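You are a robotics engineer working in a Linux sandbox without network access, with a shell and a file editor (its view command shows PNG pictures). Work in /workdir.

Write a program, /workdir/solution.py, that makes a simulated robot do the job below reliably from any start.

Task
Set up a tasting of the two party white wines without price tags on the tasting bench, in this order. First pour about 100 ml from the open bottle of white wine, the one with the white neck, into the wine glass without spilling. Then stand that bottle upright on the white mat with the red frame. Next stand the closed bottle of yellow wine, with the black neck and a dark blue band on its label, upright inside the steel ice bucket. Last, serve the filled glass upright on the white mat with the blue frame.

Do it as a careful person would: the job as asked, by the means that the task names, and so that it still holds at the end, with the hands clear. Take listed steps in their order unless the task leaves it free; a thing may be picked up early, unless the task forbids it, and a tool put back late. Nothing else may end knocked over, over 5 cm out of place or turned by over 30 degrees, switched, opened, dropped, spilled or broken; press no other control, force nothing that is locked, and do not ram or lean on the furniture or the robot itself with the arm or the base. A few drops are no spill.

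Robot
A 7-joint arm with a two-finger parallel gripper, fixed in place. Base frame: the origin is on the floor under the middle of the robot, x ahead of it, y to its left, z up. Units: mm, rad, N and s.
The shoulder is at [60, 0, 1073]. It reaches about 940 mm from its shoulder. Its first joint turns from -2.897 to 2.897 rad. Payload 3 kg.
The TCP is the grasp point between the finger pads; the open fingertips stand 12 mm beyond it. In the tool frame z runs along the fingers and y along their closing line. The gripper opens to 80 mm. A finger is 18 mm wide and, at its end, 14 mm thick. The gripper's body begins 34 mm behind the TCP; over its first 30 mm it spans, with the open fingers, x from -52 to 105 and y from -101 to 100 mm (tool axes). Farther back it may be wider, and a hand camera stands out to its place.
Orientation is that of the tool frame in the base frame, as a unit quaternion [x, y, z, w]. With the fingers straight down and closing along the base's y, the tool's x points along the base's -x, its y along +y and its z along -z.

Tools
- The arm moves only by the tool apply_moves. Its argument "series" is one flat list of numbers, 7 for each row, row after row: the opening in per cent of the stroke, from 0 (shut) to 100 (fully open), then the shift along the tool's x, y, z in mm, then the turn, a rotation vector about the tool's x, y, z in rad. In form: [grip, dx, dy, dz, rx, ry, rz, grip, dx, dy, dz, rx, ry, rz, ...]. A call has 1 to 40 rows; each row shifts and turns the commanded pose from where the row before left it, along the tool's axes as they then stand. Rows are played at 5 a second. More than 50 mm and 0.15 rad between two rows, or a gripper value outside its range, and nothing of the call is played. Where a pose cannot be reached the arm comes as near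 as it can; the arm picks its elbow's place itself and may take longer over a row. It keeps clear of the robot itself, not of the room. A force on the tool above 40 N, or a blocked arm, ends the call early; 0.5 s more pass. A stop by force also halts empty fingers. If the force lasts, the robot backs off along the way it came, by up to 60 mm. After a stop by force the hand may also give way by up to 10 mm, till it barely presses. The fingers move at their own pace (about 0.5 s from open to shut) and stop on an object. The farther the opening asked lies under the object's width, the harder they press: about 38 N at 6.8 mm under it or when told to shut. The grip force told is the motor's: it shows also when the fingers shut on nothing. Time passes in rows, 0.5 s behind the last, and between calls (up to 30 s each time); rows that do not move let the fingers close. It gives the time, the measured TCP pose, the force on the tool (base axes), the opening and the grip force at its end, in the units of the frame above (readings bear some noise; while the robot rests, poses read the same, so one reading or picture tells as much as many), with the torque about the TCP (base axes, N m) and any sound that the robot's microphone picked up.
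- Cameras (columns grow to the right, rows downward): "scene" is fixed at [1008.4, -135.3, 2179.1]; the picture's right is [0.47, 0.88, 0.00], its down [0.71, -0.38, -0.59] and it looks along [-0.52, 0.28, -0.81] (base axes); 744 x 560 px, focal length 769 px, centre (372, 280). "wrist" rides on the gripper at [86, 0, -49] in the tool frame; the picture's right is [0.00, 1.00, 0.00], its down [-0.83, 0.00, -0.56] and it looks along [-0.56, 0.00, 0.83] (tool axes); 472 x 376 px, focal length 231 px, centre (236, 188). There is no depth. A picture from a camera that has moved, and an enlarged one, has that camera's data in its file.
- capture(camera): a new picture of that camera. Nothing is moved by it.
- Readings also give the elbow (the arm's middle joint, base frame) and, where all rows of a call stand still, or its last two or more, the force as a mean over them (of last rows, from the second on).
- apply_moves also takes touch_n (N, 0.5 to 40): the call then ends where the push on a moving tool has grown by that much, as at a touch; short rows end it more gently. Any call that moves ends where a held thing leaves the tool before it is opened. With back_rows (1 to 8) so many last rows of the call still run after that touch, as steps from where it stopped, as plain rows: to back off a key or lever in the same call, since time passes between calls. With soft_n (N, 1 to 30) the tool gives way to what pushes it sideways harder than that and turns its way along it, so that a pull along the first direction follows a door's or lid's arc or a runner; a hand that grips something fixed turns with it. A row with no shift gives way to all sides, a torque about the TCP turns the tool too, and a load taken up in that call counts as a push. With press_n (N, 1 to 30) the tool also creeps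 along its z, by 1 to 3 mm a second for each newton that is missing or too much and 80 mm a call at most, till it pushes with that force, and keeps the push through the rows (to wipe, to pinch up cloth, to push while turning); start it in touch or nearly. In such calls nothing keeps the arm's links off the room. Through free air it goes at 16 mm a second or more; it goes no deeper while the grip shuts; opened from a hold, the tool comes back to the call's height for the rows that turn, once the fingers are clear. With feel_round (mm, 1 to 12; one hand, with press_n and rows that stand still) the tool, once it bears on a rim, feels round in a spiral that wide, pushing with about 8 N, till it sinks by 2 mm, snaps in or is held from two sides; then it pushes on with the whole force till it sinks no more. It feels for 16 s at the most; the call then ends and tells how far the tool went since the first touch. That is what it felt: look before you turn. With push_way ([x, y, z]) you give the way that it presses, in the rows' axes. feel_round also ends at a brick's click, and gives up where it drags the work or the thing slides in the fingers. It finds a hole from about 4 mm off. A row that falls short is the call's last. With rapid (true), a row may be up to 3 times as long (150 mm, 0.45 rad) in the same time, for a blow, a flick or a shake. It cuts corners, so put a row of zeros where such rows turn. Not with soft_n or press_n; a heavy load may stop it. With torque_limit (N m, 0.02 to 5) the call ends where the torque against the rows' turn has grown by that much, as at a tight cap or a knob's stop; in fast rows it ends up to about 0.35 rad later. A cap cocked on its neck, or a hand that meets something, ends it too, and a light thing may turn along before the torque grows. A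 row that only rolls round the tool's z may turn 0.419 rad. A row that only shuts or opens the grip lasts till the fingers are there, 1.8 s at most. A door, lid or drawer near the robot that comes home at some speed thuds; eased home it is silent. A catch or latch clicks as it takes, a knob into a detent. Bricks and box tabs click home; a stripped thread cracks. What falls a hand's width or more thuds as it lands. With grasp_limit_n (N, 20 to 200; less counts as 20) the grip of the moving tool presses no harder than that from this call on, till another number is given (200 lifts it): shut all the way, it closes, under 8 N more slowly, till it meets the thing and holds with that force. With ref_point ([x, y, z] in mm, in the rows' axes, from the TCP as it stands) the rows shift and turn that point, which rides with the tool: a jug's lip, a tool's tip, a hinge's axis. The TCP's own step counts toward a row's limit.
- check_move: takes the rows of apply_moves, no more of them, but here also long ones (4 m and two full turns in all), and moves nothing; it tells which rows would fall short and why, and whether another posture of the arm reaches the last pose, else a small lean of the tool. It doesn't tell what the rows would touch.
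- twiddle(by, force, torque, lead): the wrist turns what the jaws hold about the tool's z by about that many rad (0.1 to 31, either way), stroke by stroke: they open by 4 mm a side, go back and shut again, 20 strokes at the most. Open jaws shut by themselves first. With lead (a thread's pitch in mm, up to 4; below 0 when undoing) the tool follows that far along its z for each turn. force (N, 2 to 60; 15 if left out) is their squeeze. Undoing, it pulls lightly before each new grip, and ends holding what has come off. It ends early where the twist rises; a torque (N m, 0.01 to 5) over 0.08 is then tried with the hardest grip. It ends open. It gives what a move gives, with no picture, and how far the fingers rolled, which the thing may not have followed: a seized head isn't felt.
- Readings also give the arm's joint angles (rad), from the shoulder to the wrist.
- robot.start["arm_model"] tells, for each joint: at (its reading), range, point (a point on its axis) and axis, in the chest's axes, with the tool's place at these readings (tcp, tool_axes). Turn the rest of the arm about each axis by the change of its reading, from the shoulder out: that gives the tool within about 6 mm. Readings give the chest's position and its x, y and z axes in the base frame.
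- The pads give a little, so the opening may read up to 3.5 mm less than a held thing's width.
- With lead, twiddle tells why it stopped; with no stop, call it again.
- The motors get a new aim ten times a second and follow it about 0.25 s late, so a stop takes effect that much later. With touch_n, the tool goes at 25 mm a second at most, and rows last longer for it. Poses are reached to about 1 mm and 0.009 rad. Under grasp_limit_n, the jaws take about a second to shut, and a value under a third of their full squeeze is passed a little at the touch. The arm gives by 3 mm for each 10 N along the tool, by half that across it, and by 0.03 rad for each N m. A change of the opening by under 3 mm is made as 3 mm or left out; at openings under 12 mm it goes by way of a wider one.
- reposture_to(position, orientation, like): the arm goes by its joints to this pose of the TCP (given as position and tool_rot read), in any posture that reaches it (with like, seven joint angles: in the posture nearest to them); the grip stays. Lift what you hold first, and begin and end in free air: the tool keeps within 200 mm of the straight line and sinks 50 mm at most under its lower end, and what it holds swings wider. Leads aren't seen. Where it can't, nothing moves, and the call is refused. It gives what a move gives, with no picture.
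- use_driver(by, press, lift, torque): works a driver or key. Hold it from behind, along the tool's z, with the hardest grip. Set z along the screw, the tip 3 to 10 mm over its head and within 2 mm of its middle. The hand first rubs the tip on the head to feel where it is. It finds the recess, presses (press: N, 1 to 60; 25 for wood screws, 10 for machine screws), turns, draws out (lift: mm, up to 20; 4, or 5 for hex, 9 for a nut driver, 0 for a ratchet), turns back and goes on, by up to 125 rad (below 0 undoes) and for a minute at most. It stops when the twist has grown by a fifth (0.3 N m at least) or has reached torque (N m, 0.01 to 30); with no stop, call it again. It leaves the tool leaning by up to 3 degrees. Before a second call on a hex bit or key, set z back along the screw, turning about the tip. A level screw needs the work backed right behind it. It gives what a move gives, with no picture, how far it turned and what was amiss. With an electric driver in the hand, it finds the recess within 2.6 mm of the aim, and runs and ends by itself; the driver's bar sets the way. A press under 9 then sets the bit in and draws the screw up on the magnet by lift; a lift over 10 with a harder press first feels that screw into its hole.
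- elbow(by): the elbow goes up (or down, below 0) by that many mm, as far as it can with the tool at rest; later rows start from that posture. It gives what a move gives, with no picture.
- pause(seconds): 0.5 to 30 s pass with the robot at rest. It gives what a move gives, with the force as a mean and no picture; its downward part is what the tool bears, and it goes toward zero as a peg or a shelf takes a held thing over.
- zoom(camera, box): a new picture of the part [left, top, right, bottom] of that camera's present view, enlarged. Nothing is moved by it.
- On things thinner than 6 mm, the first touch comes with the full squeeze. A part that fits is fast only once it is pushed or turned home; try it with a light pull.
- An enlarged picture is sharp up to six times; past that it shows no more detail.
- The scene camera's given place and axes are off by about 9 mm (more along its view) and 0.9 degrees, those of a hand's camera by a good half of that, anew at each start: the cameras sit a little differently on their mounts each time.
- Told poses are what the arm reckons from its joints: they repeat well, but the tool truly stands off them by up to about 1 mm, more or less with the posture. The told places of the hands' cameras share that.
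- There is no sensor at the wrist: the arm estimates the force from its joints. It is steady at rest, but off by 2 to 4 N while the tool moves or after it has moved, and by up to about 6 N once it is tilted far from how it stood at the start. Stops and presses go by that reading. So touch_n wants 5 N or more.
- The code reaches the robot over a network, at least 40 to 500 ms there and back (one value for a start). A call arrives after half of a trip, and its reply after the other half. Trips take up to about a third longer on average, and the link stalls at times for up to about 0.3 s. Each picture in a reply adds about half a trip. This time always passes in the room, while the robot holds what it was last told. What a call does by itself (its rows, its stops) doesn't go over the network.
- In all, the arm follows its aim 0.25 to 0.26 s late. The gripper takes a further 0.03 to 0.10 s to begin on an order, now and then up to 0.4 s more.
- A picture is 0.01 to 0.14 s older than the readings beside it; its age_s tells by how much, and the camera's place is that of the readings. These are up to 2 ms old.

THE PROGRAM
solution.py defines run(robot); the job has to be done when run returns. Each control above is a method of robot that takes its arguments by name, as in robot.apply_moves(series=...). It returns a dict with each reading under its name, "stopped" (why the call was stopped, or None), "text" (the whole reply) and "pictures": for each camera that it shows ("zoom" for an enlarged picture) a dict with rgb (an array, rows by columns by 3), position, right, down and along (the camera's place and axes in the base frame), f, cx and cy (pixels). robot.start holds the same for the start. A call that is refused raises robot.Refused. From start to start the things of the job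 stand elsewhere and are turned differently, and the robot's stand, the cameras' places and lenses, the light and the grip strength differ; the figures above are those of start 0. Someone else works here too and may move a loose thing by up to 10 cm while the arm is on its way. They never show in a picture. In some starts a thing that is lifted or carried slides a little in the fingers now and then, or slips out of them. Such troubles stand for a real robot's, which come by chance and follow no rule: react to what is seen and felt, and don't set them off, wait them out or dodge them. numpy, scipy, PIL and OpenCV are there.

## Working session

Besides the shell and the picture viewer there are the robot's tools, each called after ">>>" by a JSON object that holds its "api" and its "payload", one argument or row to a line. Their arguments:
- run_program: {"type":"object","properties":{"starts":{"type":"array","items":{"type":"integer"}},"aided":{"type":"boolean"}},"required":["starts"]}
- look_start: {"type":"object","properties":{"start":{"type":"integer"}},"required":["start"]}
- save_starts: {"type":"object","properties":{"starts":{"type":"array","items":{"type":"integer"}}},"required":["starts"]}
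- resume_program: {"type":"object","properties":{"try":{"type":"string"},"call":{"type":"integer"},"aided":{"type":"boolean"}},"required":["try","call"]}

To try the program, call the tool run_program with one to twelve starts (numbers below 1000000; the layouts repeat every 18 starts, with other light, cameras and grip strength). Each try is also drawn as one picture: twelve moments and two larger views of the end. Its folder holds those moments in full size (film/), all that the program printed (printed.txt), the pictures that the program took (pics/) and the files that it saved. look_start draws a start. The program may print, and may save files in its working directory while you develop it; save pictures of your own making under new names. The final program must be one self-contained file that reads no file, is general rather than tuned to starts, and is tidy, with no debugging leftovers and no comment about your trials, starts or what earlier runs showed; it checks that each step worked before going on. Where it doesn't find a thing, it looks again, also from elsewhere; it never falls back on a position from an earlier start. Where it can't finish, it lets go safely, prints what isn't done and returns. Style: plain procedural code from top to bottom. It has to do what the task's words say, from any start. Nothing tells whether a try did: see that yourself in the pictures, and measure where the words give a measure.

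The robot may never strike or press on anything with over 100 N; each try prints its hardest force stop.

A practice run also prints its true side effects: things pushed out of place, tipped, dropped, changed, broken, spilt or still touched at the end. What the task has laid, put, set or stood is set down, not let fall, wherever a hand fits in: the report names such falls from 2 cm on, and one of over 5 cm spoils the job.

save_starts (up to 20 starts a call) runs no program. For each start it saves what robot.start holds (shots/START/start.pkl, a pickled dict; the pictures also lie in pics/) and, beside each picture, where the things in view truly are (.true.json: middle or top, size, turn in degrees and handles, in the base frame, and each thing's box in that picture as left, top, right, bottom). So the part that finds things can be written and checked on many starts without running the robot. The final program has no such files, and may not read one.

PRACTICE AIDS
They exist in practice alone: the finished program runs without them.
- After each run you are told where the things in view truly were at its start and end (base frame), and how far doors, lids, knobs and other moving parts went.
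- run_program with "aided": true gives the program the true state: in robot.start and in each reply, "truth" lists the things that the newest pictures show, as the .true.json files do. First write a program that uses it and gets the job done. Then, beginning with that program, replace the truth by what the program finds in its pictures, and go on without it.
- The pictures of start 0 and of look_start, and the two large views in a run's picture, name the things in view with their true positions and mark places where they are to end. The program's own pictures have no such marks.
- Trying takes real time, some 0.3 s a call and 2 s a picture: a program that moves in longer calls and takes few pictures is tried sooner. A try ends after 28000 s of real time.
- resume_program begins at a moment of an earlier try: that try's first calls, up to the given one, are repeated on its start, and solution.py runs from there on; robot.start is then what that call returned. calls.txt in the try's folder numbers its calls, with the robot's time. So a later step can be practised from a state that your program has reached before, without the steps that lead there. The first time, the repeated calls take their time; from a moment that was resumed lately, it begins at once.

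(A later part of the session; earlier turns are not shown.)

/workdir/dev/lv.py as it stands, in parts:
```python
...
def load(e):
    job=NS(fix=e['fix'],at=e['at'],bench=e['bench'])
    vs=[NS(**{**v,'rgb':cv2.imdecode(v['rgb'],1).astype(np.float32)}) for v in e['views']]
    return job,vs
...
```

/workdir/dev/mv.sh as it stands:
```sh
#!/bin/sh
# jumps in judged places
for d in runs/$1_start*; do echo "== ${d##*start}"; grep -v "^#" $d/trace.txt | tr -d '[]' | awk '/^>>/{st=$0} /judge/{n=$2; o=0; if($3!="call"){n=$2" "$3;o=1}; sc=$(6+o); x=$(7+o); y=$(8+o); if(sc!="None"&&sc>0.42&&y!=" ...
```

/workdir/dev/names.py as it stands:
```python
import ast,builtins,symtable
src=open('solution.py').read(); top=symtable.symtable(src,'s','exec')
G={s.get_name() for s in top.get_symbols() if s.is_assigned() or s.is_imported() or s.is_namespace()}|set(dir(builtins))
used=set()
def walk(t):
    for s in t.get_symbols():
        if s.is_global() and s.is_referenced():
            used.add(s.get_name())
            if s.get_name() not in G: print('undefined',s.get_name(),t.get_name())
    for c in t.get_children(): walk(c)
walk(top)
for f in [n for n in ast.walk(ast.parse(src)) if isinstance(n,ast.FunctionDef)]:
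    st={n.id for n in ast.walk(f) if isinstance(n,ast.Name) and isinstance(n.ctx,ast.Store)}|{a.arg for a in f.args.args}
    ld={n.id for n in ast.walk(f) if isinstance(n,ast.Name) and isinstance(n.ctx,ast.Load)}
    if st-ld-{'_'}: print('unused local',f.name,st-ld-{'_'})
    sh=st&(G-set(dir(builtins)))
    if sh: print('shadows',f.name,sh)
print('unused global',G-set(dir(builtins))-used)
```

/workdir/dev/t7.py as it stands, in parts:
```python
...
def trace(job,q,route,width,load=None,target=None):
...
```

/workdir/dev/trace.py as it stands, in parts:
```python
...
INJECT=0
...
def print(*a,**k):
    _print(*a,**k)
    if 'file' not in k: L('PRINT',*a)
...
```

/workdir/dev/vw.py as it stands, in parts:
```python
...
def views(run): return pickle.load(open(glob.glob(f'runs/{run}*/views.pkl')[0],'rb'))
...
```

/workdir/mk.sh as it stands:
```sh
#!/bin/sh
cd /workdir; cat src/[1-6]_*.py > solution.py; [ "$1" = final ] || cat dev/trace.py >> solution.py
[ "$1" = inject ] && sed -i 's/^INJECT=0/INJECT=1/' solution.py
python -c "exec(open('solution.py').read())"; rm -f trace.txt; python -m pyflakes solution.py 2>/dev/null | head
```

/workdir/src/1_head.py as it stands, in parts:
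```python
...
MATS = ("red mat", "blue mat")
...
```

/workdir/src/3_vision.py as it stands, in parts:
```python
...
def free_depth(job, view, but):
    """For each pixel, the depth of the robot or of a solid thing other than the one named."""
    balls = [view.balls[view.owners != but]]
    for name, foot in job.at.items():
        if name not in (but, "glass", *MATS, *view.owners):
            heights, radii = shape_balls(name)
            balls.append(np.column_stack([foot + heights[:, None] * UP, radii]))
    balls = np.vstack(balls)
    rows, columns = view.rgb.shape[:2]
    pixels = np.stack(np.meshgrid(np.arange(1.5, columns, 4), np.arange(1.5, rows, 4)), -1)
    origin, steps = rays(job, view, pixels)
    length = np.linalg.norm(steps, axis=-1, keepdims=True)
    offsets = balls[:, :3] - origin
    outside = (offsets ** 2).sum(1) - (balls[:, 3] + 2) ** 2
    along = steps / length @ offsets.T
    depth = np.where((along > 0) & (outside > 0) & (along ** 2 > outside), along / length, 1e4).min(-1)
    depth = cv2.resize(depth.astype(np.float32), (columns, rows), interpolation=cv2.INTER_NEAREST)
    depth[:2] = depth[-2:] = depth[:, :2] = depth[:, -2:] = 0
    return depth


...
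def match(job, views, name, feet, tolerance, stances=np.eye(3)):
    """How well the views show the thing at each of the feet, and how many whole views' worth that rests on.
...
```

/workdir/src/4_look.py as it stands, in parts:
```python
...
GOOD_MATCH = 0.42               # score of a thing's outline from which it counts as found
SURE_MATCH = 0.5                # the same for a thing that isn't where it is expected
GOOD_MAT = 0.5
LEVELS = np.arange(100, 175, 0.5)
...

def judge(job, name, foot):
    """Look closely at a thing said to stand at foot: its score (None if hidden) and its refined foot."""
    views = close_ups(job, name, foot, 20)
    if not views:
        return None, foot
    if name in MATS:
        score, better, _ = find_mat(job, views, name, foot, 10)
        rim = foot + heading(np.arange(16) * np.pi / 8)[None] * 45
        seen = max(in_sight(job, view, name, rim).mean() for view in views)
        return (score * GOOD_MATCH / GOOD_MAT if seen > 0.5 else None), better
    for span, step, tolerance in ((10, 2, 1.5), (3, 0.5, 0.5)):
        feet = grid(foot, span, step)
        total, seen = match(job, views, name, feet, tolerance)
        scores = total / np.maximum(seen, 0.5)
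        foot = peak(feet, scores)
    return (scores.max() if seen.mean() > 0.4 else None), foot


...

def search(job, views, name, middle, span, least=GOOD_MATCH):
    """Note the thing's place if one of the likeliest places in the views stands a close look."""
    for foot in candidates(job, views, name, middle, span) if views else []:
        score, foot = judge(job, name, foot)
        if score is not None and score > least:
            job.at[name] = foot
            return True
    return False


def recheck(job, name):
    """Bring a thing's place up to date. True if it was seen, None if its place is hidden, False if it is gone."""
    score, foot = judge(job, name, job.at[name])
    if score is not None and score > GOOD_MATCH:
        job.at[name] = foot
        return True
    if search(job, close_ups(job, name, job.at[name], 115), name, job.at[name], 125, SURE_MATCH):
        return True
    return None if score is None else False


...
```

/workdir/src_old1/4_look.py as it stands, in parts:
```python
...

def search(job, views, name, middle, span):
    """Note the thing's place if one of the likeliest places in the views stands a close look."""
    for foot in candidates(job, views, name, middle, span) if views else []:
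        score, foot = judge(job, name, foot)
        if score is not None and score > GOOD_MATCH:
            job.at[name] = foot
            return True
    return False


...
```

```bash
cd /workdir && python - <<'E'
def sub(p,a,b):
    s=open(p).read(); assert s.count(a)==1,(p,a,s.count(a)); open(p,'w').write(s.replace(a,b))
p='src/4_look.py'
sub(p,'''SURE_MATCH = 0.5                # the same for a thing that isn't where it is expected
''','''SURE_MATCH = 0.5                # the same for a thing in the fingers
DOUBT = 0.14                    # taken off the evidence for a thing at a place where it isn't expected
''')
sub(p,'def judge(job, name, foot):','def judge(job, name, foot, doubt=0.0):')
sub(p,'return (score * GOOD_MATCH / GOOD_MAT if seen > 0.5 else None), better','return (score * GOOD_MATCH / GOOD_MAT - doubt if seen > 0.5 else None), better')
sub(p,'return (scores.max() if seen.mean() > 0.4 else None), foot','return (scores.max() - doubt / seen.mean() if seen.mean() > 0.4 else None), foot')
sub(p,'def search(job, views, name, middle, span, least=GOOD_MATCH):','def search(job, views, name, middle, span):')
sub(p,'''        score, foot = judge(job, name, foot)
        if score is not None and score > least:''','''        score, foot = judge(job, name, foot, DOUBT)
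        if score is not None and score > GOOD_MATCH:''')
sub(p,'name, job.at[name], 125, SURE_MATCH):','name, job.at[name], 125):')
p='src/3_vision.py'
sub(p,'''    """For each pixel, the depth of the robot or of a solid thing other than the one named."""''','''    """For each pixel, the depth of the robot or of a thing other than the one named; an empty glass is clear."""''')
sub(p,'''        if name not in (but, "glass", *MATS, *view.owners):''','''        if name not in (but, *MATS, *view.owners) and (name != "glass" or job.poured):''')
sub('dev/lv.py',"bench=e['bench'])","bench=e['bench'],poured=0)")
E
for d in runs/01[89]_start* runs/020_start*; do awk '/^>> pick/{exit} /judge/{printf "%s ",$0; print ""}' $d/trace.txt; done | awk '{n=$2; o=($3!="call"); print n,$(5+o),$(6+o)}' | sort -k1,1 -k3,3n | awk '{c[$1]++; if(c[$1]<=6) printf "%s:%s:%s  ",$1,$2,$3}'; echo; grep -h "judge.*mat" runs/020_start*/trace.txt | awk '{print $7}' | sort -n | head -20 | tr '\n' ' '
```

```text
bucket:sw:0.52  bucket:sw:0.55  bucket:sw:0.56  bucket:sw:0.57  bucket:s:0.59  bucket:sw:0.59  closed:sw:0.74  closed:sw:0.77  closed:s:0.79  closed:sw:0.79  closed:sw:0.80  closed:sw:0.82  glass:sw:0.74  glass:sw:0.76  glass:sw:0.78  glass:sw:0.78  glass:sw:0.80  glass:sw:0.80  open:sw:0.53  open:sw:0.69  open:sw:0.72  open:sw:0.72  open:sw:0.75  open:sw:0.75  
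None None None None None None None None None None [288.6 0.13 0.24 0.25 0.26 0.26 0.26 0.27 0.27 0.27 
```

```bash
cd /workdir && python - <<'E'
import pickle,numpy as np
o=pickle.load(open('/tmp/st1.pkl','rb'))+pickle.load(open('/tmp/st2.pkl','rb'))
print([(x[0][9:],x[1],round(float(x[4]),2),round(float(x[5]),2),x[3],round(x[7])) for x in o if x[2]=='bucket' and x[7]>20])
E
for d in runs/020_start*; do grep -v "^#" $d/trace.txt | awk -v d=${d##*start} '/^>>/{st=$2$3} /judge.*mat/{ if ($7+0<0.6 && $7!="None" && $6!="None") printf "%s %s %s %s %s %s | ",d,$2,$5,$6,$7,st}'; done; echo; sed -n '/^def bring/,/settled/p' src/6_job.py
```

```text
[('110', 243, 0.26, 0.27, 's', 105), ('110', 245, 0.3, 0.51, 'sw', 50), ('55', 215, 0.04, 1.0, 's', 62), ('56', 66, 0.24, 0.24, 's', 55), ('56', 68, 0.17, 0.17, 's', 29), ('56', 134, 0.23, 0.25, 's', 55), ('56', 135, 0.19, 0.2, 's', 29), ('56', 256, 0.12, 1.0, 's', 64), ('68', 313, 0.02, 1.3, 'sw', 87), ('71', 261, 0.02, 1.45, 'sw', 99)]
100 red 35 sw 0.56 pick['red | 100 red 46 sw 0.55 pick['red | 100 red 143 s 0.26 put['red | 100 red 145 s 0.27 put['red | 100 red 175 sw 0.47 find_again['red | 100 red 195 sw 0.49 pick['red | 100 red 206 sw 0.47 pick['red | 100 red 219 s 0.26 put['red | 100 red 222 s 0.27 put['red | 100 red 231 s 0.26 put['red | 100 red 233 s 0.27 put['red | 100 red 241 s 0.24 put['red | 100 red 263 sw 0.40 find_again['open | 100 red 267 sw 0.39 find_again['open | 103 red 151 s 0.50 put['red | 103 red 157 s 0.50 put['red | 103 red 164 s 0.50 put['red | 104 blue 547 s 0.25 put['blue | 105 red 173 sw 0.58 find_again['open | 106 blue 241 sw 0.58 pick['blue | 106 blue 254 sw 0.59 put['blue | 106 blue 257 s 0.58 put['blue | 106 blue 260 s 0.51 put['blue | 106 blue 274 sw 0.53 find_again['glass'] | 108 blue 224 sw 0.58 pick['blue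 | 108 blue 262 sw 0.49 pick['blue | 108 blue 269 s 0.58 put['blue | 108 blue 272 s 0.58 put['blue | 108 blue 275 s 0.46 put['blue | 108 blue 289 sw 0.56 find_again['glass'] | 110 red 222 sw 0.49 put['red | 110 red 261 sw 0.49 find_again['open | 110 blue 329 s 0.13 put['blue | 
def bring(job, name, grasp, goal):
    """Stand a thing at its goal and see that it is there."""
    if job.load is None:
        take(job, name, grasp, goal)
    put(job, goal)
    recheck(job, goal)
    if np.linalg.norm(job.at[name][:2] - job.at[goal][:2]) > (35 if goal == "bucket" else 20):
        raise Trouble(f"the {name} did not get to the {goal}")
    job.settled += [name, goal]
```

```bash
cd /workdir && python - <<'E'
def sub(p,a,b):
    s=open(p).read(); assert s.count(a)==1,(p,a,s.count(a)); open(p,'w').write(s.replace(a,b))
p='src/4_look.py'
sub(p,'''DOUBT = 0.14                    # taken off the evidence for a thing at a place where it isn't expected
''','')
sub(p,'''    """Note the thing's place if one of the likeliest places in the views stands a close look."""''','''    """Note the thing's place if one of the likeliest places in the views stands a close look.

    Stray edges fit part of a slim outline somewhere by chance, so such a find has to be clearer.
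    """''')
sub(p,'judge(job, name, foot, DOUBT)','judge(job, name, foot, doubt=0.05 if name == "bucket" else 0.14)')
sub(p,'''    """Look closely at a thing said to stand at foot: its score (None if hidden) and its refined foot."""''','''    """Look closely at a thing said to stand at foot: its score (None if hidden) and its refined foot.

    doubt is taken off the evidence, so it counts the more the less of the thing is in sight.
    """''')
E
./mk.sh final; python dev/names.py | grep -v shadows; ./mk.sh inject; sed -i 's/if(sc!="None"&&sc>0.42&&y!="")/if($0!~\/None\/\&\&sc>0.42\&\&y!="")/' dev/mv.sh; dev/mv.sh 020 2 | head -8
```

```text
unused global {'run'}
== 100
== 101
== 102
== 103
== 104
  glass call 64 s 0.43 d=60 (161.5,534.8) in >> pour  call 55
  glass call 77 s 0.85 d=59 (189.5,483.1) in >> pour  call 55
== 105
```

>>> {"api": "run_program", "payload": {
  "starts": [72,74,75,76,78,80,82,83,86,89],
  "aided": true
}}

```text
start 72: the program ran to its end; ended at 377 s after 341 calls; force stops 0; side effects: none; picture: runs/021_start72/film.png
truly, at the start (base frame, mm): white wine bottle middle [187.0, 559.0, 1076.0], turned 136.0 degrees; wine glass middle [385.0, 479.0, 1032.0], turned -102.0 degrees; beer mat middle [295.0, 374.0, 931.0], turned 57.0 degrees; white wine bottle middle [576.0, 80.0, 1078.0], turned -79.0 degrees; beer mat middle [426.0, 245.0, 931.0], turned -83.0 degrees
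truly, at the end (base frame, mm): white wine bottle middle [296.0, 373.0, 1078.0], turned 117.0 degrees; wine glass middle [428.0, 246.0, 1034.0], turned -95.0 degrees; beer mat middle [295.0, 374.0, 931.0], turned 57.0 degrees; white wine bottle middle [646.0, 306.0, 1082.0], turned -38.0 degrees; beer mat middle [426.0, 245.0, 931.0], turned -83.0 degrees
truly, parts that move: ice bucket handle turns from 93 (shut) to -93 (open) degrees: 93 at the start, 93 to 93 on the way, 93 at the end; kitchen scale tare button slides from 0 (shut) to 2 (open) mm: -0 at the start, -0 to -0 on the way, -0 at the end
Done: about 109 ml poured, both bottles and the glass in their places.

start 74: the program ran to its end; ended at 485 s after 475 calls; force stops 0; side effects: none; picture: runs/021_start74/film.png
truly, at the start (base frame, mm): white wine bottle middle [132.0, 622.0, 1076.0], turned -115.0 degrees; wine glass middle [277.0, 600.0, 1032.0], turned -26.0 degrees; beer mat middle [350.0, 735.0, 931.0], turned 43.0 degrees; white wine bottle middle [451.0, 191.0, 1078.0], turned -165.0 degrees; beer mat middle [287.0, 335.0, 931.0], turned 127.0 degrees
truly, at the end (base frame, mm): white wine bottle middle [350.0, 736.0, 1078.0], turned -105.0 degrees; wine glass middle [288.0, 336.0, 1034.0], turned -85.0 degrees; beer mat middle [350.0, 735.0, 931.0], turned 43.0 degrees; white wine bottle middle [525.0, 386.0, 1082.0], turned -136.0 degrees; beer mat middle [287.0, 335.0, 931.0], turned 127.0 degrees
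truly, parts that move: ice bucket handle turns from 93 (shut) to -93 (open) degrees: 93 at the start, 93 to 93 on the way, 93 at the end; kitchen scale tare button slides from 0 (shut) to 2 (open) mm: -0 at the start, -0 to -0 on the way, -0 at the end
Setback: the red mat is not where it was.
Setback: the closed bottle slipped out of the fingers.
Done: about 101 ml poured, both bottles and the glass in their places.

start 75: the program ran to its end; ended at 408 s after 351 calls; force stops 0; side effects: none; picture: runs/021_start75/film.png
truly, at the start (base frame, mm): white wine bottle middle [134.0, 476.0, 1076.0], turned -7.0 degrees; wine glass middle [257.0, 339.0, 1032.0], turned 30.0 degrees; beer mat middle [241.0, 535.0, 931.0], turned 20.0 degrees; white wine bottle middle [566.0, -1.0, 1078.0], turned 155.0 degrees; ice bucket top [641.0, 222.0, 934.0], turned 135.0 degrees; beer mat middle [374.0, 435.0, 931.0], turned 35.0 degrees
truly, at the end (base frame, mm): white wine bottle middle [243.0, 535.0, 1078.0], turned -19.0 degrees; wine glass middle [374.0, 434.0, 1034.0], turned -4.0 degrees; beer mat middle [241.0, 535.0, 931.0], turned 20.0 degrees; white wine bottle middle [645.0, 217.0, 1082.0], turned 162.0 degrees; beer mat middle [374.0, 435.0, 931.0], turned 35.0 degrees
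truly, parts that move: ice bucket handle turns from 93 (shut) to -93 (open) degrees: 93 at the start, 93 to 93 on the way, 93 at the end; kitchen scale tare button slides from 0 (shut) to 2 (open) mm: -0 at the start, -0 to -0 on the way, -0 at the end
Setback: the closed bottle slipped out of the fingers.
Done: about 113 ml poured, both bottles and the glass in their places.

start 76: the program ran to its end; ended at 348 s after 304 calls; force stops 0; side effects: none; picture: runs/021_start76/film.png
truly, at the start (base frame, mm): white wine bottle middle [142.0, 448.0, 1076.0], turned 47.0 degrees; wine glass middle [398.0, 375.0, 1032.0], turned 23.0 degrees; beer mat middle [193.0, 547.0, 931.0], turned -81.0 degrees; white wine bottle middle [399.0, 173.0, 1078.0], turned -30.0 degrees; ice bucket top [568.0, 243.0, 934.0], turned 135.0 degrees; beer mat middle [219.0, 354.0, 931.0], turned -134.0 degrees; ice bucket handle middle [614.0, 287.0, 1097.0], turned to 93.0 degrees (shut 93.0, open -93.0)
truly, at the end (base frame, mm): white wine bottle middle [192.0, 548.0, 1078.0], turned 66.0 degrees; wine glass middle [217.0, 356.0, 1034.0], turned 4.0 degrees; beer mat middle [193.0, 547.0, 931.0], turned -81.0 degrees; white wine bottle middle [575.0, 240.0, 1082.0], turned -9.0 degrees; beer mat middle [219.0, 354.0, 931.0], turned -134.0 degrees
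truly, parts that move: ice bucket handle turns from 93 (shut) to -93 (open) degrees: 93 at the start, 93 to 93 on the way, 93 at the end
Done: about 105 ml poured, both bottles and the glass in their places.

start 78: the program ran to its end; ended at 299 s after 271 calls; force stops 0; side effects: none; picture: runs/021_start78/film.png
truly, at the start (base frame, mm): white wine bottle middle [180.0, 520.0, 1076.0], turned -53.0 degrees; wine glass middle [334.0, 404.0, 1032.0], turned -117.0 degrees; beer mat middle [257.0, 689.0, 931.0], turned -43.0 degrees; white wine bottle middle [500.0, 228.0, 1078.0], turned -124.0 degrees; ice bucket top [649.0, 395.0, 934.0], turned 135.0 degrees; beer mat middle [414.0, 470.0, 931.0], turned -137.0 degrees
truly, at the end (base frame, mm): white wine bottle middle [257.0, 689.0, 1078.0], turned -17.0 degrees; wine glass middle [413.0, 472.0, 1034.0], turned -97.0 degrees; beer mat middle [257.0, 689.0, 931.0], turned -43.0 degrees; white wine bottle middle [651.0, 397.0, 1082.0], turned -96.0 degrees; beer mat middle [414.0, 470.0, 931.0], turned -137.0 degrees
truly, parts that move: ice bucket handle turns from 93 (shut) to -93 (open) degrees: 93 at the start, 93 to 93 on the way, 93 at the end
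Done: about 103 ml poured, both bottles and the glass in their places.

start 80: the program ran to its end; ended at 414 s after 321 calls; force stops 0; side effects: none; picture: runs/021_start80/film.png
truly, at the start (base frame, mm): white wine bottle middle [47.0, 518.0, 1076.0], turned 153.0 degrees; wine glass middle [143.0, 595.0, 1032.0], turned 122.0 degrees; beer mat middle [274.0, 682.0, 931.0], turned -87.0 degrees; white wine bottle middle [308.0, 233.0, 1078.0], turned 131.0 degrees; ice bucket top [501.0, 362.0, 934.0], turned 135.0 degrees; beer mat middle [199.0, 375.0, 931.0], turned -48.0 degrees; ice bucket handle middle [547.0, 406.0, 1097.0], turned to 93.0 degrees (shut 93.0, open -93.0); ice bucket middle [501.0, 362.0, 1025.0], turned 135.0 degrees
truly, at the end (base frame, mm): white wine bottle middle [271.0, 679.0, 1078.0], turned 114.0 degrees; wine glass middle [200.0, 374.0, 1034.0], turned 79.0 degrees; beer mat middle [274.0, 682.0, 931.0], turned -87.0 degrees; white wine bottle middle [504.0, 365.0, 1082.0], turned 166.0 degrees; beer mat middle [199.0, 375.0, 931.0], turned -48.0 degrees
truly, parts that move: ice bucket handle turns from 93 (shut) to -93 (open) degrees: 93 at the start, 93 to 93 on the way, 93 at the end; kitchen scale tare button slides from 0 (shut) to 2 (open) mm: -0 at the start, -0 to -0 on the way, -0 at the end
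Done: about 99 ml poured, both bottles and the glass in their places.

start 82: the program ran to its end; ended at 407 s after 370 calls; force stops 0; side effects: none; picture: runs/021_start82/film.png
truly, at the start (base frame, mm): white wine bottle middle [192.0, 542.0, 1076.0], turned -5.0 degrees; wine glass middle [410.0, 556.0, 1032.0], turned 39.0 degrees; beer mat middle [273.0, 648.0, 931.0], turned -131.0 degrees; white wine bottle middle [602.0, 141.0, 1078.0], turned 88.0 degrees; beer mat middle [391.0, 401.0, 931.0], turned 137.0 degrees
truly, at the end (base frame, mm): white wine bottle middle [257.0, 654.0, 1078.0], turned 28.0 degrees; wine glass middle [392.0, 401.0, 1034.0], turned -8.0 degrees; beer mat middle [273.0, 648.0, 931.0], turned -130.0 degrees; white wine bottle middle [639.0, 399.0, 1082.0], turned 123.0 degrees; beer mat middle [391.0, 401.0, 931.0], turned 137.0 degrees
truly, parts that move: ice bucket handle turns from 93 (shut) to -93 (open) degrees: 93 at the start, 93 to 93 on the way, 93 at the end; kitchen scale tare button slides from 0 (shut) to 2 (open) mm: -0 at the start, -0 to -0 on the way, -0 at the end
Setback: the open bottle slipped out of the fingers.
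Done: about 99 ml poured, both bottles and the glass in their places.

start 83: the program ran to its end; ended at 360 s after 324 calls; force stops 0; side effects: none; picture: runs/021_start83/film.png
truly, at the start (base frame, mm): white wine bottle middle [604.0, 240.0, 1076.0], turned 114.0 degrees; wine glass middle [508.0, 131.0, 1032.0], turned 169.0 degrees; beer mat middle [705.0, 310.0, 931.0], turned -85.0 degrees; white wine bottle middle [496.0, -295.0, 1078.0], turned -14.0 degrees; ice bucket top [754.0, -192.0, 934.0], turned 75.0 degrees; beer mat middle [560.0, -49.0, 931.0], turned 75.0 degrees
truly, at the end (base frame, mm): white wine bottle middle [708.0, 309.0, 1078.0], turned 139.0 degrees; wine glass middle [561.0, -47.0, 1034.0], turned 162.0 degrees; beer mat middle [705.0, 310.0, 931.0], turned -85.0 degrees; white wine bottle middle [757.0, -196.0, 1082.0], turned 20.0 degrees; beer mat middle [560.0, -49.0, 931.0], turned 75.0 degrees
truly, parts that move: ice bucket handle turns from 93 (shut) to -93 (open) degrees: 93 at the start, 93 to 93 on the way, 93 at the end
Done: about 102 ml poured, both bottles and the glass in their places.

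start 86: the program ran to its end; ended at 384 s after 397 calls; force stops 0; side effects: none; picture: runs/021_start86/film.png
truly, at the start (base frame, mm): white wine bottle middle [115.0, 593.0, 1076.0], turned 80.0 degrees; wine glass middle [188.0, 482.0, 1032.0], turned -15.0 degrees; beer mat middle [296.0, 716.0, 931.0], turned -154.0 degrees; white wine bottle middle [563.0, 194.0, 1078.0], turned -97.0 degrees; beer mat middle [401.0, 486.0, 931.0], turned 120.0 degrees
truly, at the end (base frame, mm): white wine bottle middle [294.0, 717.0, 1078.0], turned 37.0 degrees; wine glass middle [400.0, 485.0, 1034.0], turned 2.0 degrees; beer mat middle [296.0, 716.0, 931.0], turned -154.0 degrees; white wine bottle middle [611.0, 425.0, 1082.0], turned -80.0 degrees; beer mat middle [401.0, 486.0, 931.0], turned 120.0 degrees
truly, parts that move: ice bucket handle turns from 93 (shut) to -93 (open) degrees: 93 at the start, 93 to 93 on the way, 93 at the end; kitchen scale tare button slides from 0 (shut) to 2 (open) mm: -0 at the start, -0 to -0 on the way, -0 at the end
Setback: no room to pour.
Done: about 103 ml poured, both bottles and the glass in their places.

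start 89: the program ran to its end; ended at 437 s after 402 calls; force stops 0; side effects: none; picture: runs/021_start89/film.png
truly, at the start (base frame, mm): white wine bottle middle [176.0, 715.0, 1076.0], turned -177.0 degrees; wine glass middle [147.0, 533.0, 1032.0], turned -51.0 degrees; beer mat middle [299.0, 670.0, 931.0], turned -43.0 degrees; white wine bottle middle [339.0, 218.0, 1078.0], turned -96.0 degrees; beer mat middle [215.0, 393.0, 931.0], turned -89.0 degrees
truly, at the end (base frame, mm): white wine bottle middle [294.0, 677.0, 1078.0], turned 174.0 degrees; wine glass middle [216.0, 393.0, 1034.0], turned -78.0 degrees; beer mat middle [299.0, 670.0, 931.0], turned -43.0 degrees; white wine bottle middle [493.0, 374.0, 1082.0], turned -71.0 degrees; beer mat middle [215.0, 393.0, 931.0], turned -89.0 degrees
truly, parts that move: ice bucket handle turns from 93 (shut) to -93 (open) degrees: 93 at the start, 93 to 93 on the way, 93 at the end; kitchen scale tare button slides from 0 (shut) to 2 (open) mm: -0 at the start, -0 to -0 on the way, -0 at the end
Setback: the open bottle slipped out of the fingers.
Done: about 100 ml poured, both bottles and the glass in their places.
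```

```bash
cd /workdir; grep -c "INJECT drop" runs/021_start*/trace.txt runs/019_start68/trace.txt | tr '\n' ' '; echo; for s in 021_start74 021_start75 021_start82 021_start89 019_start68; do echo == $s; grep -v judge runs/$s/trace.txt | grep -B5 -A8 "slipped" | sed 's/ q \[[^]]*\]//; s/ T \[[^]]*\]//' | cut -c1-190; done
```

```text
runs/021_start72/trace.txt:0 runs/021_start74/trace.txt:1 runs/021_start75/trace.txt:1 runs/021_start76/trace.txt:0 runs/021_start78/trace.txt:0 runs/021_start80/trace.txt:0 runs/021_start82/trace.txt:1 runs/021_start83/trace.txt:0 runs/021_start86/trace.txt:0 runs/021_start89/trace.txt:0 runs/019_start68/trace.txt:0 
== 021_start74
# 368 apply 7 t 342.4 [419.5, 240.5, 1173.6] F [-1.1, 0.0, 1.9] w 64.0 0.1 
# 369 apply 4 t 343.8 [419.2, 241.6, 1255.2] F [-1.6, 1.5, 1.0] w 64.0 0.1 
# 370 apply 7 t 345.9 [452.4, 191.1, 1254.7] F [-2.4, 1.2, 1.1] w 64.0 0.1 
# 371 apply 3 t 347.5 [452.3, 191.2, 1254.7] F [-2.39, 1.33, 1.05] w 0.0 16.7 
   INHAND closed bottle [-165.9    0.5   60.7] tilt 0
PRINT Setback: the closed bottle slipped out of the fingers.
>> free_hand [] call 371
>> withdraw [] call 371
# 372 apply 6 t 350.1 [452.3, 191.2, 1254.7] F [-2.41, 1.34, 1.06] w 64.0 0.1 
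# 373 apply 10 t 352.7 [405.0, 262.5, 1254.9] F [-1.2, 0.7, 1.4] w 64.0 0.1 
# 374 apply 3 t 353.9 [405.3, 262.2, 1330.3] F [-1.4, -0.5, 0.8] w 64.0 0.0 
# 375 apply 10 t 356.5 [513.7, 344.9, 1439.4] F [-1.4, 1.4, 0.8] w 64.0 0.1 
>> find_again ['blue mat'] call 375
# 376 repos 0 t 358.5 [419.5, 279.0, 1394.1] F [-1.0, 1.1, 0.6] w 64.0 0.0 
== 021_start75
# 226 apply 7 t 239.7 [542.1, 55.8, 1172.5] F [0.1, 0.3, 2.5] w 64.4 0.0 
# 227 apply 4 t 241.2 [542.3, 55.2, 1255.3] F [1.1, 0.3, 0.6] w 64.4 0.2 
# 228 apply 7 t 243.3 [565.4, 0.1, 1254.6] F [0.7, 1.4, 2.1] w 64.4 0.0 
# 229 apply 3 t 245.1 [565.4, 0.3, 1254.6] F [0.62, 1.34, 2.17] w 0.0 27.1 
   INHAND closed bottle [-165.7   -0.1   61.1] tilt 0
PRINT Setback: the closed bottle slipped out of the fingers.
>> free_hand [] call 229
>> withdraw [] call 229
# 230 apply 6 t 247.2 [565.4, 0.3, 1254.6] F [0.61, 1.35, 2.16] w 64.0 0.1 
# 231 apply 10 t 249.9 [532.6, 78.5, 1254.9] F [1.8, 0.5, 1.5] w 64.0 0.1 
# 232 apply 3 t 251.2 [533.3, 78.2, 1329.9] F [0.0, -0.5, 1.3] w 64.0 0.1 
# 233 apply 6 t 253.1 [622.2, 93.6, 1439.8] F [0.8, 1.1, 0.8] w 64.0 0.1 
>> find_again ['blue mat'] call 233
# 234 repos 0 t 255.2 [489.5, 193.0, 1394.0] F [0.4, 0.0, 1.1] w 64.0 0.1 
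== 021_start82
   MOVED open bottle [ 190.  538. 1076.] -> [ 187.  536. 1076.] tilt 0 at call 74
# 75 apply 9 t 71.8 [127.9, 548.5, 1255.1] F [-0.5, 3.6, -1.6] w 80.0 0.0 
# 76 apply 7 t 73.8 [187.6, 541.5, 1255.5] F [-2.5, 4.2, -2.1] w 80.0 0.0 
# 77 apply 3 t 75.5 [187.5, 541.5, 1255.4] F [-2.4, 4.23, -2.23] w 0.0 30.7 
   INHAND open bottle [-179.4    5.5    0.1] tilt 0
PRINT Setback: the open bottle slipped out of the fingers.
>> free_hand [] call 77
>> withdraw [] call 77
# 78 apply 6 t 77.6 [187.5, 541.5, 1255.4] F [-2.39, 4.22, -2.23] w 80.0 0.0 
# 79 apply 10 t 80.3 [103.4, 550.7, 1255.6] F [-2.4, 2.9, -1.7] w 80.0 0.0 
# 80 apply 3 t 81.5 [103.3, 550.2, 1329.7] F [-0.7, 3.4, -1.9] w 80.0 0.0 
# 81 apply 12 t 84.6 [367.7, 480.3, 1440.3] F [-1.7, 1.8, -2.1] w 80.0 0.0 
>> find_again ['red mat'] call 81
# 82 repos 0 t 86.5 [350.5, 439.0, 1401.7] F [0.0, 1.3, 0.2] w 80.0 0.1 
== 021_start89
# 209 apply 2 t 210.1 [174.7, 717.0, 1425.0] F [0.4, -1.1, -12.1] w 26.5 17.1 
   INHAND open bottle [-120.5    0.2   46.1] tilt 1
   load open bottle True [-269.6    0.    99.9] lean 0.0 mid [-132.     0.    49.7] true [-120.5    0.2   46.1] call 214
# 215 apply 7 t 214.7 [174.7, 715.9, 1317.6] F [0.5, -0.8, 0.3] w 0.0 15.5 ['stopped in row 7: the held thing left the tool; the commanded pose is now the measured one']
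   INHAND open bottle [-225.5   -3.3   86.8] tilt 0
PRINT Setback: the open bottle slipped out of the fingers.
>> free_hand [] call 215
>> withdraw [] call 215
# 216 apply 6 t 218.1 [174.8, 716.8, 1316.6] F [0.67, -0.75, 0.57] w 64.0 0.0 
# 217 apply 10 t 220.8 [247.1, 671.2, 1318.2] F [0.1, -1.5, -0.6] w 64.0 0.2 
# 218 apply 1 t 221.7 [247.4, 671.7, 1328.9] F [0.2, 0.0, 0.1] w 64.0 0.0 
# 219 apply 10 t 224.4 [368.4, 479.0, 1441.0] F [0.7, -0.3, -1.0] w 64.0 0.1 
>> find_again ['red mat'] call 219
# 220 repos 0 t 226.4 [248.0, 483.7, 1399.0] F [0.4, 0.0, -1.6] w 64.0 0.0 
== 019_start68
   INHAND open bottle [-91.7   0.3  31.8] tilt 0
INJECT red mat [295.4 715.3 929.9] -> [310.6 659.4 929.9]
>> put ['red mat'] call 186
# 187 apply 15 t 229.6 [113.8, 594.7, 1272.8] F [-1.5, -1.2, -1.6] w 0.0 20.9 ['stopped in row 7: the held thing left the tool; the commanded pose is now the measured one']
   INHAND open bottle [-187.5   19.    60.2] tilt 0
PRINT Setback: the open bottle slipped out of the fingers.
>> free_hand [] call 187
>> withdraw [] call 187
# 188 apply 6 t 232.4 [113.7, 594.5, 1272.9] F [-1.47, -1.37, -1.47] w 64.0 0.0 
# 189 apply 10 t 235.2 [29.9, 580.0, 1272.7] F [0.6, -2.0, -1.6] w 64.0 0.0 
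# 190 apply 3 t 236.6 [30.0, 579.9, 1330.3] F [-0.8, -0.5, -2.6] w 64.0 0.1 
# 191 apply 15 t 240.4 [367.1, 478.9, 1442.1] F [-1.0, -1.1, -1.2] w 64.0 0.0 
>> find_again ['red mat'] call 191
# 192 repos 0 t 242.6 [334.6, 444.1, 1397.6] F [0.4, -1.9, -1.8] w 64.0 0.1 
```

```bash
cd /workdir && f(){ grep -v judge runs/$1/trace.txt | awk -v a=$2 -v b=$3 '/^#/{n=$2} n>=a&&n<=b' | sed 's/ q \[[^]]*\]//; s/ T \[[^]]*\]//' | cut -c1-160; }; f 021_start89 196 215; echo; f 019_start68 183 187; echo; grep -v judge runs/021_start82/trace.txt | grep -n -E "touch_down|put |INHAND|load |MOVED" | cut -c1-150 | head -40
```

```text
# 200 apply 1 t 197.8 [246.1, 671.4, 1172.8] F [-1.0, -0.5, 0.0] w 64.0 0.0 
# 201 apply 12 t 200.9 [174.3, 715.5, 1173.1] F [2.0, -1.0, 0.0] w 64.0 0.0 
# 202 apply 3 t 202.4 [174.3, 715.0, 1173.2] F [1.54, -1.68, -0.08] w 30.4 19.7 
   INHAND open bottle [-91.1   0.2  33.8] tilt 0
>> put ['red mat'] call 202
# 203 apply 15 t 206.3 [175.2, 717.1, 1402.7] F [1.1, -2.1, -12.3] w 27.3 19.0 
   INHAND open bottle [-112.2   -0.6   44.7] tilt 2
   load open bottle True [-248.    0.   92.] lean 0.0 mid [-110.4    0.    41.8] true [-112.2   -0.6   44.7] call 208
# 209 apply 2 t 210.1 [174.7, 717.0, 1425.0] F [0.4, -1.1, -12.1] w 26.5 17.1 
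   INHAND open bottle [-120.5    0.2   46.1] tilt 1
   load open bottle True [-269.6    0.    99.9] lean 0.0 mid [-132.     0.    49.7] true [-120.5    0.2   46.1] call 214
# 215 apply 7 t 214.7 [174.7, 715.9, 1317.6] F [0.5, -0.8, 0.3] w 0.0 15.5 ['stopped in row 7: the held thing left the tool; the commanded pose is now the measu
   INHAND open bottle [-225.5   -3.3   86.8] tilt 0
PRINT Setback: the open bottle slipped out of the fingers.
>> free_hand [] call 215
>> withdraw [] call 215

# 184 apply 1 t 222.5 [29.6, 579.8, 1173.1] F [-0.3, -2.1, -2.0] w 64.0 0.0 
# 185 apply 12 t 225.7 [113.4, 594.4, 1173.1] F [-0.7, -1.9, -1.6] w 64.0 0.0 
# 186 apply 3 t 227.3 [113.6, 594.3, 1173.0] F [-0.04, -2.25, -1.36] w 29.6 26.6 
   INHAND open bottle [-91.7   0.3  31.8] tilt 0
INJECT red mat [295.4 715.3 929.9] -> [310.6 659.4 929.9]
>> put ['red mat'] call 186
# 187 apply 15 t 229.6 [113.8, 594.7, 1272.8] F [-1.5, -1.2, -1.6] w 0.0 20.9 ['stopped in row 7: the held thing left the tool; the commanded pose is now the me
   INHAND open bottle [-187.5   19.    60.2] tilt 0
PRINT Setback: the open bottle slipped out of the fingers.
>> free_hand [] call 187
>> withdraw [] call 187

24:   INHAND open bottle [30.7 -0.4  4.2] tilt 0
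27:   MOVED open bottle [ 192.  542. 1076.] -> [ 190.  538. 1076.] tilt 0 at call 73
29:   MOVED open bottle [ 190.  538. 1076.] -> [ 187.  536. 1076.] tilt 0 at call 74
33:   INHAND open bottle [-179.4    5.5    0.1] tilt 0
64:   INHAND open bottle [31.   0.4  5.6] tilt 0
67:   INHAND open bottle [-19.8  -0.5   5.2] tilt 0
68:   load open bottle True [-162.    -0.     3.6] lean -0.5 mid [-15.5   0.    4.9] true [-19.8  -0.5   5.2] call 132
70:   load open bottle True [-164.     0.     4.3] lean -0.2 mid [-17.5   0.    4.9] true [-19.8  -0.5   5.2] call 138
72:   load open bottle True [-165.     0.     5.8] lean -0.2 mid [-18.5   0.    6.4] true [-19.8  -0.5   5.2] call 143
74:   load open bottle True [-166.     0.     2.8] lean -0.8 mid [-19.5   0.    4.7] true [-19.8  -0.5   5.2] call 149
161:>> put ['red mat'] call 224
163:   load open bottle True [-164.     0.     6.5] lean -0.0 mid [-17.5   0.    6.5] true [-19.8  -0.5   5.2] call 230
165:   load open bottle True [-169.     0.     3.5] lean -0.5 mid [-22.5   0.    4.8] true [-19.8  -0.5   5.2] call 238
167:   load open bottle True [-167.     0.     4.3] lean -0.2 mid [-20.5   0.    4.9] true [-19.8  -0.5   5.2] call 246
169:>> touch_down [] call 247
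174:   MOVED open bottle [ 273.  649. 1078.] -> [ 271.  654. 1078.] tilt 0 at call 250
176:   MOVED open bottle [ 271.  654. 1078.] -> [ 257.  654. 1078.] tilt 0 at call 251
198:   INHAND closed bottle [-88.8  -0.5  32.8] tilt 0
200:>> put ['bucket'] call 291
202:   load closed bottle True [-228.3   -0.    83.3] lean 0.0 mid [-89.2   0.   32.6] true [-88.8  -0.5  32.8] call 298
204:   load closed bottle True [-226.4   -0.    84.1] lean 0.0 mid [-87.4   0.   33.4] true [-88.8  -0.5  32.8] call 302
206:   load closed bottle True [-225.4   -0.    82.3] lean 0.0 mid [-86.4   0.   31.5] true [-88.8  -0.5  32.8] call 306
208:   load closed bottle True [-225.4    0.    82.3] lean 0.0 mid [-86.4   0.   31.5] true [-88.8  -0.5  32.8] call 311
210:>> touch_down [] call 312
233:   INHAND glass [35.3 -0.8  6. ] tilt 0
234:>> put ['blue mat'] call 343
237:   load glass True [-65.    0.    6.5] lean -0.0 mid [37.5  0.   6.5] true [35.3 -0.8  6. ] call 348
239:   INHAND glass [29.9 -0.8  5.8] tilt 0
240:   load glass True [-71.  -0.   5.] lean -0.0 mid [31.5  0.   5. ] true [29.9 -0.8  5.8] call 351
243:   load glass True [-73.   0.   5.] lean -0.0 mid [29.5  0.   5. ] true [29.9 -0.8  5.8] call 357
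245:>> touch_down [] call 358
```

```bash
cd /workdir && f(){ grep -v judge runs/$1/trace.txt | awk -v a=$2 -v b=$3 '/^#/{n=$2} n>=a&&n<=b' | cut -c1-215; }; f 021_start82 246 252; cat > dev/gr.py <<'E'
import re,sys,glob,numpy as np
for d in sorted(sum([glob.glob(f'runs/{a}_start*') for a in sys.argv[1:]],[])):
    out=[];cur=None;last=None;rel=[]
    for l in open(d+'/trace.txt'):
        m=re.match(r'# (\d+) (\w+) (\d+) t \S+ (\[.*?\]).* w (\S+) (\S+)',l)
        if m:
            last=(int(m[1]),float(m[5]),float(m[6]),eval(m[4]))
            if cur and last[2]<2 : cur=None
            continue
        m=re.match(r'   INHAND (\w)\w*(?: bottle)? \[(.*?)\]',l)
        if m and last[1]>3:
            loc=np.array(m[2].split(),float)
            if cur is None: cur=[m[1],last,loc]; out.append(' %s%.0f@%.0fN'%(m[1],last[1],last[2]))
            else:
                s=np.linalg.norm(loc-cur[2])
                if s>4: out[-1]+='+%.0f(%d)'%(s,last[0]-cur[1][0]); cur[2]=loc
        if 'left the tool' in l or 'slipped' in l: out[-1]+='X'
        if 'INJECT drop' in l: out[-1]+='inj'
        m=re.match(r'   MOVED (\w)\w*(?: bottle)? \[(.*?)\] -> \[(.*?)\]',l)
        if m and out: out[-1]+=' m%.0f'%np.linalg.norm(np.array(m[2].split(),float)-np.array(m[3].split(),float))
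    print(d[5:].replace('_start',':'),''.join(out))
E
python dev/gr.py 017 018 019 021
```

```text
# 247 apply 5 t 248.1 [266.8, 647.8, 1123.7] F [-0.3, 4.1, -11.0] T [0.33, -0.27, -0.01] w 69.7 38.1 q [1.1, 0.459, 0.55, 1.794, -1.792, 1.67, -0.965] 
>> touch_down [] call 247
# 248 pause 0 t 249.7 [266.9, 647.9, 1123.9] F [-0.26, 4.17, -10.99] T [0.33, -0.27, -0.02] w 69.7 38.3 q  
# 249 apply 34 t 255.5 [267.5, 648.2, 1097.7] F [-2.3, 5.1, -7.3] T [0.31, -0.39, -0.14] w 69.7 38.1 q [1.112, 0.499, 0.538, 1.799, -1.805, 1.682, -0.925] ["stopped in row 25: the force on the tool changed by as muc
>> withdraw [] call 249
# 250 apply 6 t 258.4 [267.0, 648.6, 1097.7] F [-2.66, 5.48, -2.54] T [0.24, -0.4, -0.06] w 80.0 0.0 q [1.112, 0.499, 0.538, 1.799, -1.806, 1.682, -0.923] 
   MOVED open bottle [ 273.  649. 1078.] -> [ 271.  654. 1078.] tilt 0 at call 250
# 251 apply 10 t 261.2 [182.6, 641.2, 1098.6] F [-0.9, 3.5, -2.6] T [0.54, -0.53, 0.08] w 80.0 0.1 q [1.223, 0.506, 0.588, 1.796, -1.721, 1.82, -0.915] 
   MOVED open bottle [ 271.  654. 1078.] -> [ 257.  654. 1078.] tilt 0 at call 251
# 252 apply 10 t 264.6 [182.5, 639.9, 1328.7] F [-3.7, 3.7, -2.3] T [0.33, -0.33, -0.24] w 80.0 0.1 q [1.197, 0.265, 0.609, 1.593, -1.691, 1.742, -1.328] 
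017:36  o73@29N c29@30N m2 g7@28N
017:38  o73@45N o29@45N m2 c29@45N m2 g7@45N
017:41  o71@42N+4(1)+4(50)+6(52) m7 m6 c30@42N m2 g7@42N
017:43  o70@41N c29@41N g7@41N
018:39  o73@21N+4(2) c29@21N g7@21N
018:40  o70@25N c30@25N g7@25N
018:42  o71@20N c30@20N+7(2) g7@20N
018:44  o74@39N+6(3) o29@39N c30@40N g7@40N
018:45  o71@33N m3 c30@33N g7@33N
018:46  o70@43N c29@43N g7@43N
018:47  o72@30N c29@30N+33(2) g7@30N
018:48  o74@33N c30@33N g7@33N
018:49  o74@23N+9(75) m4 c30@24N g7@22N+21(2)
018:50  o73@38N o29@38N c29@38N g7@38N
018:51  o71@31N+39(2) m2 c30@31N g7@31N
018:53  o73@33N o29@33N c30@33N g7@33N
019:54  o71@33N c30@33N g7@33N g7@33N
019:55  o70@40N c29@40N g7@40N
019:56  o73@33N m2 o30@33N c30@32N g7@33N
019:59  o71@27N+5(1) m2 o31@27N+5(1) m2 c30@27N+22(1) g7@27N
019:61  o70@37N c30@37N m3 g7@37N
019:68  o73@27N m3 o30@27NX o30@28N+45(1) c30@27N g7@27N+7(6)
019:70  o72@30N c31@30N m3 g7@30N
019:71  o73@33N m3 o30@33N m2 c30@33N g7@33N
021:72  o71@27N c30@27N g7@27N g7@27N
021:74  o73@22N m3 o30@22N m2 c30@22NinjX c30@22N g7@22N
021:75  o73@35N+26(1) c31@35NinjX c30@35N m3 g7@35N+20(1)
021:76  o70@28N c30@28N m3 g7@28N
021:78  o71@43N c30@43N g7@43N
021:80  o74@23N m2 o30@23N m2 c30@23N g7@23N
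021:82  o70@39Ninj m4 m4X o71@39N+51(1) m5 m14 c30@39N g7@39N+5(6)
021:83  o72@44N m2 c30@44N m3 g7@44N
021:86  o73@42N m5 m5 o30@42N c30@42N g7@42N
021:89  o73@20N o30@20N+24(1)+8(7)X o29@20N m5 c30@21N g7@20N
```

```bash
cd /workdir && grep "^# 215" runs/021_start89/trace.txt | cut -c150-; python - <<'E'
import sys; sys.path.insert(0,'dev'); from lv import *
np.set_printoptions(precision=1,suppress=True)
for run in ['021_start82','021_start86','017_start41','018_start49','018_start45','019_start71','019_start68','021_start89','021_start78']:
    o=''
    for e in views(run):
        if e['load'] and e['name']==e['load']['name']=='open bottle' and e['views']:
            c,t,fz=e['truth']['open bottle']; R=Rotation.from_quat(e['reading']['tool_rot']).as_matrix()
            o+=' %d:%s t%s r%.1f'%(e['n'],R.T@(c-e['reading']['position']),t,np.degrees(np.arcsin(R[2,1])))
    print(run[9:],o[-210:])
E
for s in 018_start47 019_start59 019_start68 021_start89; do grep -B1 "INHAND [oc]" runs/$s/trace.txt | grep -v "^--" | sed 's/ q .*//; s/ F .* w / w /; s/ t [0-9.]* / /' | paste - - | cut -c1-140| tail -4; done
```

```text
 ['stopped in row 7: the held thing left the tool; the commanded pose is now the measured one']
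82  5.2] t0 r-0.0 138:[-18.6  -0.5   6. ] t0 r-0.0 143:[-19.1   0.2   5.2] t0 r0.0 149:[-19.5  -0.3   5.9] t66 r66.0 230:[-19.5   0.4   5.5] t0 r0.2 238:[-18.8  -0.3   5.8] t1 r-0.1 246:[-19.3   0.    5.5] t1 r0.0
86 1.5  0.7  6. ] t66 r-65.6 210:[31.3 -0.2  5. ] t0 r0.0 215:[31.9 -0.1  5.2] t0 r0.1 220:[31.4 -0.4  5.1] t0 r0.3 268:[-90.4  -0.7  31.7] t0 r-0.2 276:[-91.   -0.7  31.3] t0 r0.2 283:[-90.5  -0.1  31.4] t0 r-0.0
41  65:[27.8  0.   7. ] t3 r0.0 116:[18.  -0.1  8.3] t5 r0.2
49  70:[30.4  0.7  5. ] t1 r0.0 143:[22.1  0.1  2.4] t0 r-0.2
45  73:[31.4  0.5  4.5] t0 r0.2 163:[31.8  0.7  4.9] t0 r0.0
71  59:[31.4  0.2  6.1] t0 r0.0 64:[31.7 -0.1  6.6] t0 r0.0 69:[30.7 -0.5  6. ] t66 r-65.8 146:[31.7 -0.7  6. ] t1 r0.0 151:[32.  -0.1  6.2] t0 r0.1 209:[-91.9  -1.3  33.8] t0 r0.0 215:[-91.9  -0.9  33.4] t1 r-0.2
68 1.5 -0.4  5.5] t0 r0.1 66:[31.8 -0.5  5.3] t0 r0.2 71:[30.3 -0.5  5.8] t66 r-66.3 141:[29.4 -0.2  5.8] t1 r0.3 148:[29.9  0.5  6.5] t1 r0.3 262:[-133.2   -1.8   47.5] t0 r0.3 269:[-133.7   -0.6   47.5] t0 r-0.1
89 ] t1 r-0.0 161:[31.1  0.2  3.8] t1 r0.0 208:[-113.1   -0.6   45. ] t2 r-0.2 214:[-140.5    0.8   52.5] t1 r-0.1 274:[-91.    0.8  37.6] t2 r-0.2 281:[-92.8  -0.   37.2] t1 r-0.1 288:[-92.4   0.1  37.5] t2 r-0.1
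78  60:[31.7  0.6  3.5] t0 r0.0 65:[31.3  0.3  2.9] t0 r0.0 70:[31.5  0.9  3.5] t66 r66.0 153:[32.   0.8  2.8] t1 r0.1 160:[31.4  0.3  2.6] t1 r-0.4 166:[32.2  0.5  2.9] t1 r-0.0
# 60 apply 6 [602.8, 244.3, 1060.0] w 72.4 29.9	   INHAND open bottle [31.  -0.2  4. ] tilt 0
# 186 apply 6 [497.1, -295.6, 1199.9] w 29.2 30.0	   INHAND closed bottle [-103.3    0.1   31.1] tilt 0
# 188 apply 20 [496.2, -295.6, 1511.5] w 29.6 30.0	   INHAND closed bottle [-133.7   -0.9   43.2] tilt 0
# 220 apply 15 [230.5, 593.8, 1402.3] w 29.8 26.8	   INHAND open bottle [-97.   -0.2  32.5] tilt 1
# 244 pause 0 [405.3, 713.7, 1206.9] w 29.8 26.7	   INHAND open bottle [-97.9   1.5  31.8] tilt 1
# 283 apply 3 [538.8, 196.2, 1172.6] w 30.4 27.2	   INHAND closed bottle [-89.3  -0.7  31.3] tilt 0
# 284 apply 21 [538.4, 194.6, 1498.0] w 29.8 26.5	   INHAND closed bottle [-110.     0.3   39.8] tilt 0
# 245 apply 3 [109.4, 575.6, 1172.5] w 30.0 27.6	   INHAND open bottle [-90.8   0.8  32.7] tilt 0
# 246 apply 15 [110.0, 576.8, 1402.4] w 25.7 26.7	   INHAND open bottle [-132.9   -1.5   48.2] tilt 0
# 270 apply 5 [296.8, 717.2, 1244.6] w 25.7 26.6	   INHAND open bottle [-133.4    0.3   47.4] tilt 0
# 310 apply 3 [564.2, 193.1, 1173.2] w 30.4 26.6	   INHAND closed bottle [-89.9  -0.3  31.3] tilt 0
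# 269 apply 15 [171.4, 716.4, 1402.4] w 29.4 19.6	   INHAND open bottle [-91.    0.8  37.6] tilt 2
# 275 apply 9 [299.4, 672.0, 1402.9] w 29.4 20.6	   INHAND open bottle [-92.8  -0.   37.2] tilt 1
# 318 apply 3 [340.2, 218.1, 1173.1] w 30.0 20.9	   INHAND closed bottle [-89.7  -0.1  31.6] tilt 0
# 328 apply 1 [339.2, 217.8, 1498.6] w 29.4 20.0	   INHAND closed bottle [-91.1   1.1  32.2] tilt 0
```

```bash
cd /workdir; cat > solution.py <<'E'
import numpy as np
from scipy.spatial.transform import Rotation
def run(robot):
    R=Rotation.from_quat(robot.start['tool_rot']).as_matrix(); d=R.T@[0,0,-1.0]
    out=[]
    for k in range(12):
        r=robot.apply_moves(series=[0,*map(float,d*.5),0,0,0]*2+[0,0,0,0,0,0,0]*3)
        out.append((round(r['position'][2],1),round(r.get('mean force',r['wrist_force'])[2],1),r['width'],r['grip_force']))
        if r['stopped']: out.append(r['stopped'][:30]); break
    print(out)
E
grep -n "" runs/021_start89/calls.txt | sed -n '200,204p' | cut -c1-120; grep -B1 "INHAND closed" runs/021_start89/trace.txt | head -1 | cut -c1-60
```

```text
200:200 200.9 s apply_moves
201:201 202.4 s apply_moves
202:202 206.3 s apply_moves
203:203 206.4 s zoom
204:204 206.8 s zoom
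# 318 apply 3 t 325.9 [340.2, 218.1, 1173.1] F [-2.41, -1.33
```

>>> {"api": "resume_program", "payload": {
  "try": "021_start89",
  "call": 202,
  "aided": true
}}

```text
start 89: the program ran to its end; ended at 227 s after 12 calls; force stops 0; side effects: house white is still touched; picture: runs/022_start89/film.png
truly, at the start (base frame, mm): white wine bottle middle [176.0, 715.0, 1076.0], turned -177.0 degrees; wine glass middle [147.0, 533.0, 1032.0], turned -51.0 degrees; beer mat middle [299.0, 670.0, 931.0], turned -43.0 degrees; white wine bottle middle [339.0, 218.0, 1078.0], turned -96.0 degrees; beer mat middle [215.0, 393.0, 931.0], turned -89.0 degrees
truly, at the end (base frame, mm): white wine bottle middle [173.0, 719.0, 1281.0], turned -175.0 degrees; wine glass middle [147.0, 533.0, 1032.0], turned -51.0 degrees; beer mat middle [299.0, 670.0, 931.0], turned -43.0 degrees; white wine bottle middle [339.0, 218.0, 1078.0], turned -96.0 degrees; beer mat middle [215.0, 393.0, 931.0], turned -89.0 degrees
truly, parts that move: ice bucket handle turns from 93 (shut) to -93 (open) degrees: 93 at the start, 93 to 93 on the way, 93 at the end
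[(1401.5, -10.8, 28.3, 20.1), (1400.5, -11.1, 28.3, 19.6), (1400.5, -11.0, 28.3, 20.0), (1399.0, -10.4, 28.3, 19.8), (1397.9, -10.5, 28.3, 19.5), (1396.3, -11.2, 28.3, 19.9), (1395.1, -10.4, 28.3, 20.2), (1395.1, -10.1, 28.3, 19.6), (1393.5, -10.6, 28.3, 19.9), (1392.4, -10.7, 28.3, 20.5), (1391.1, -12.4, 28.3, 19.8), (1390.2, -12.1, 28.3, 19.8)]
```

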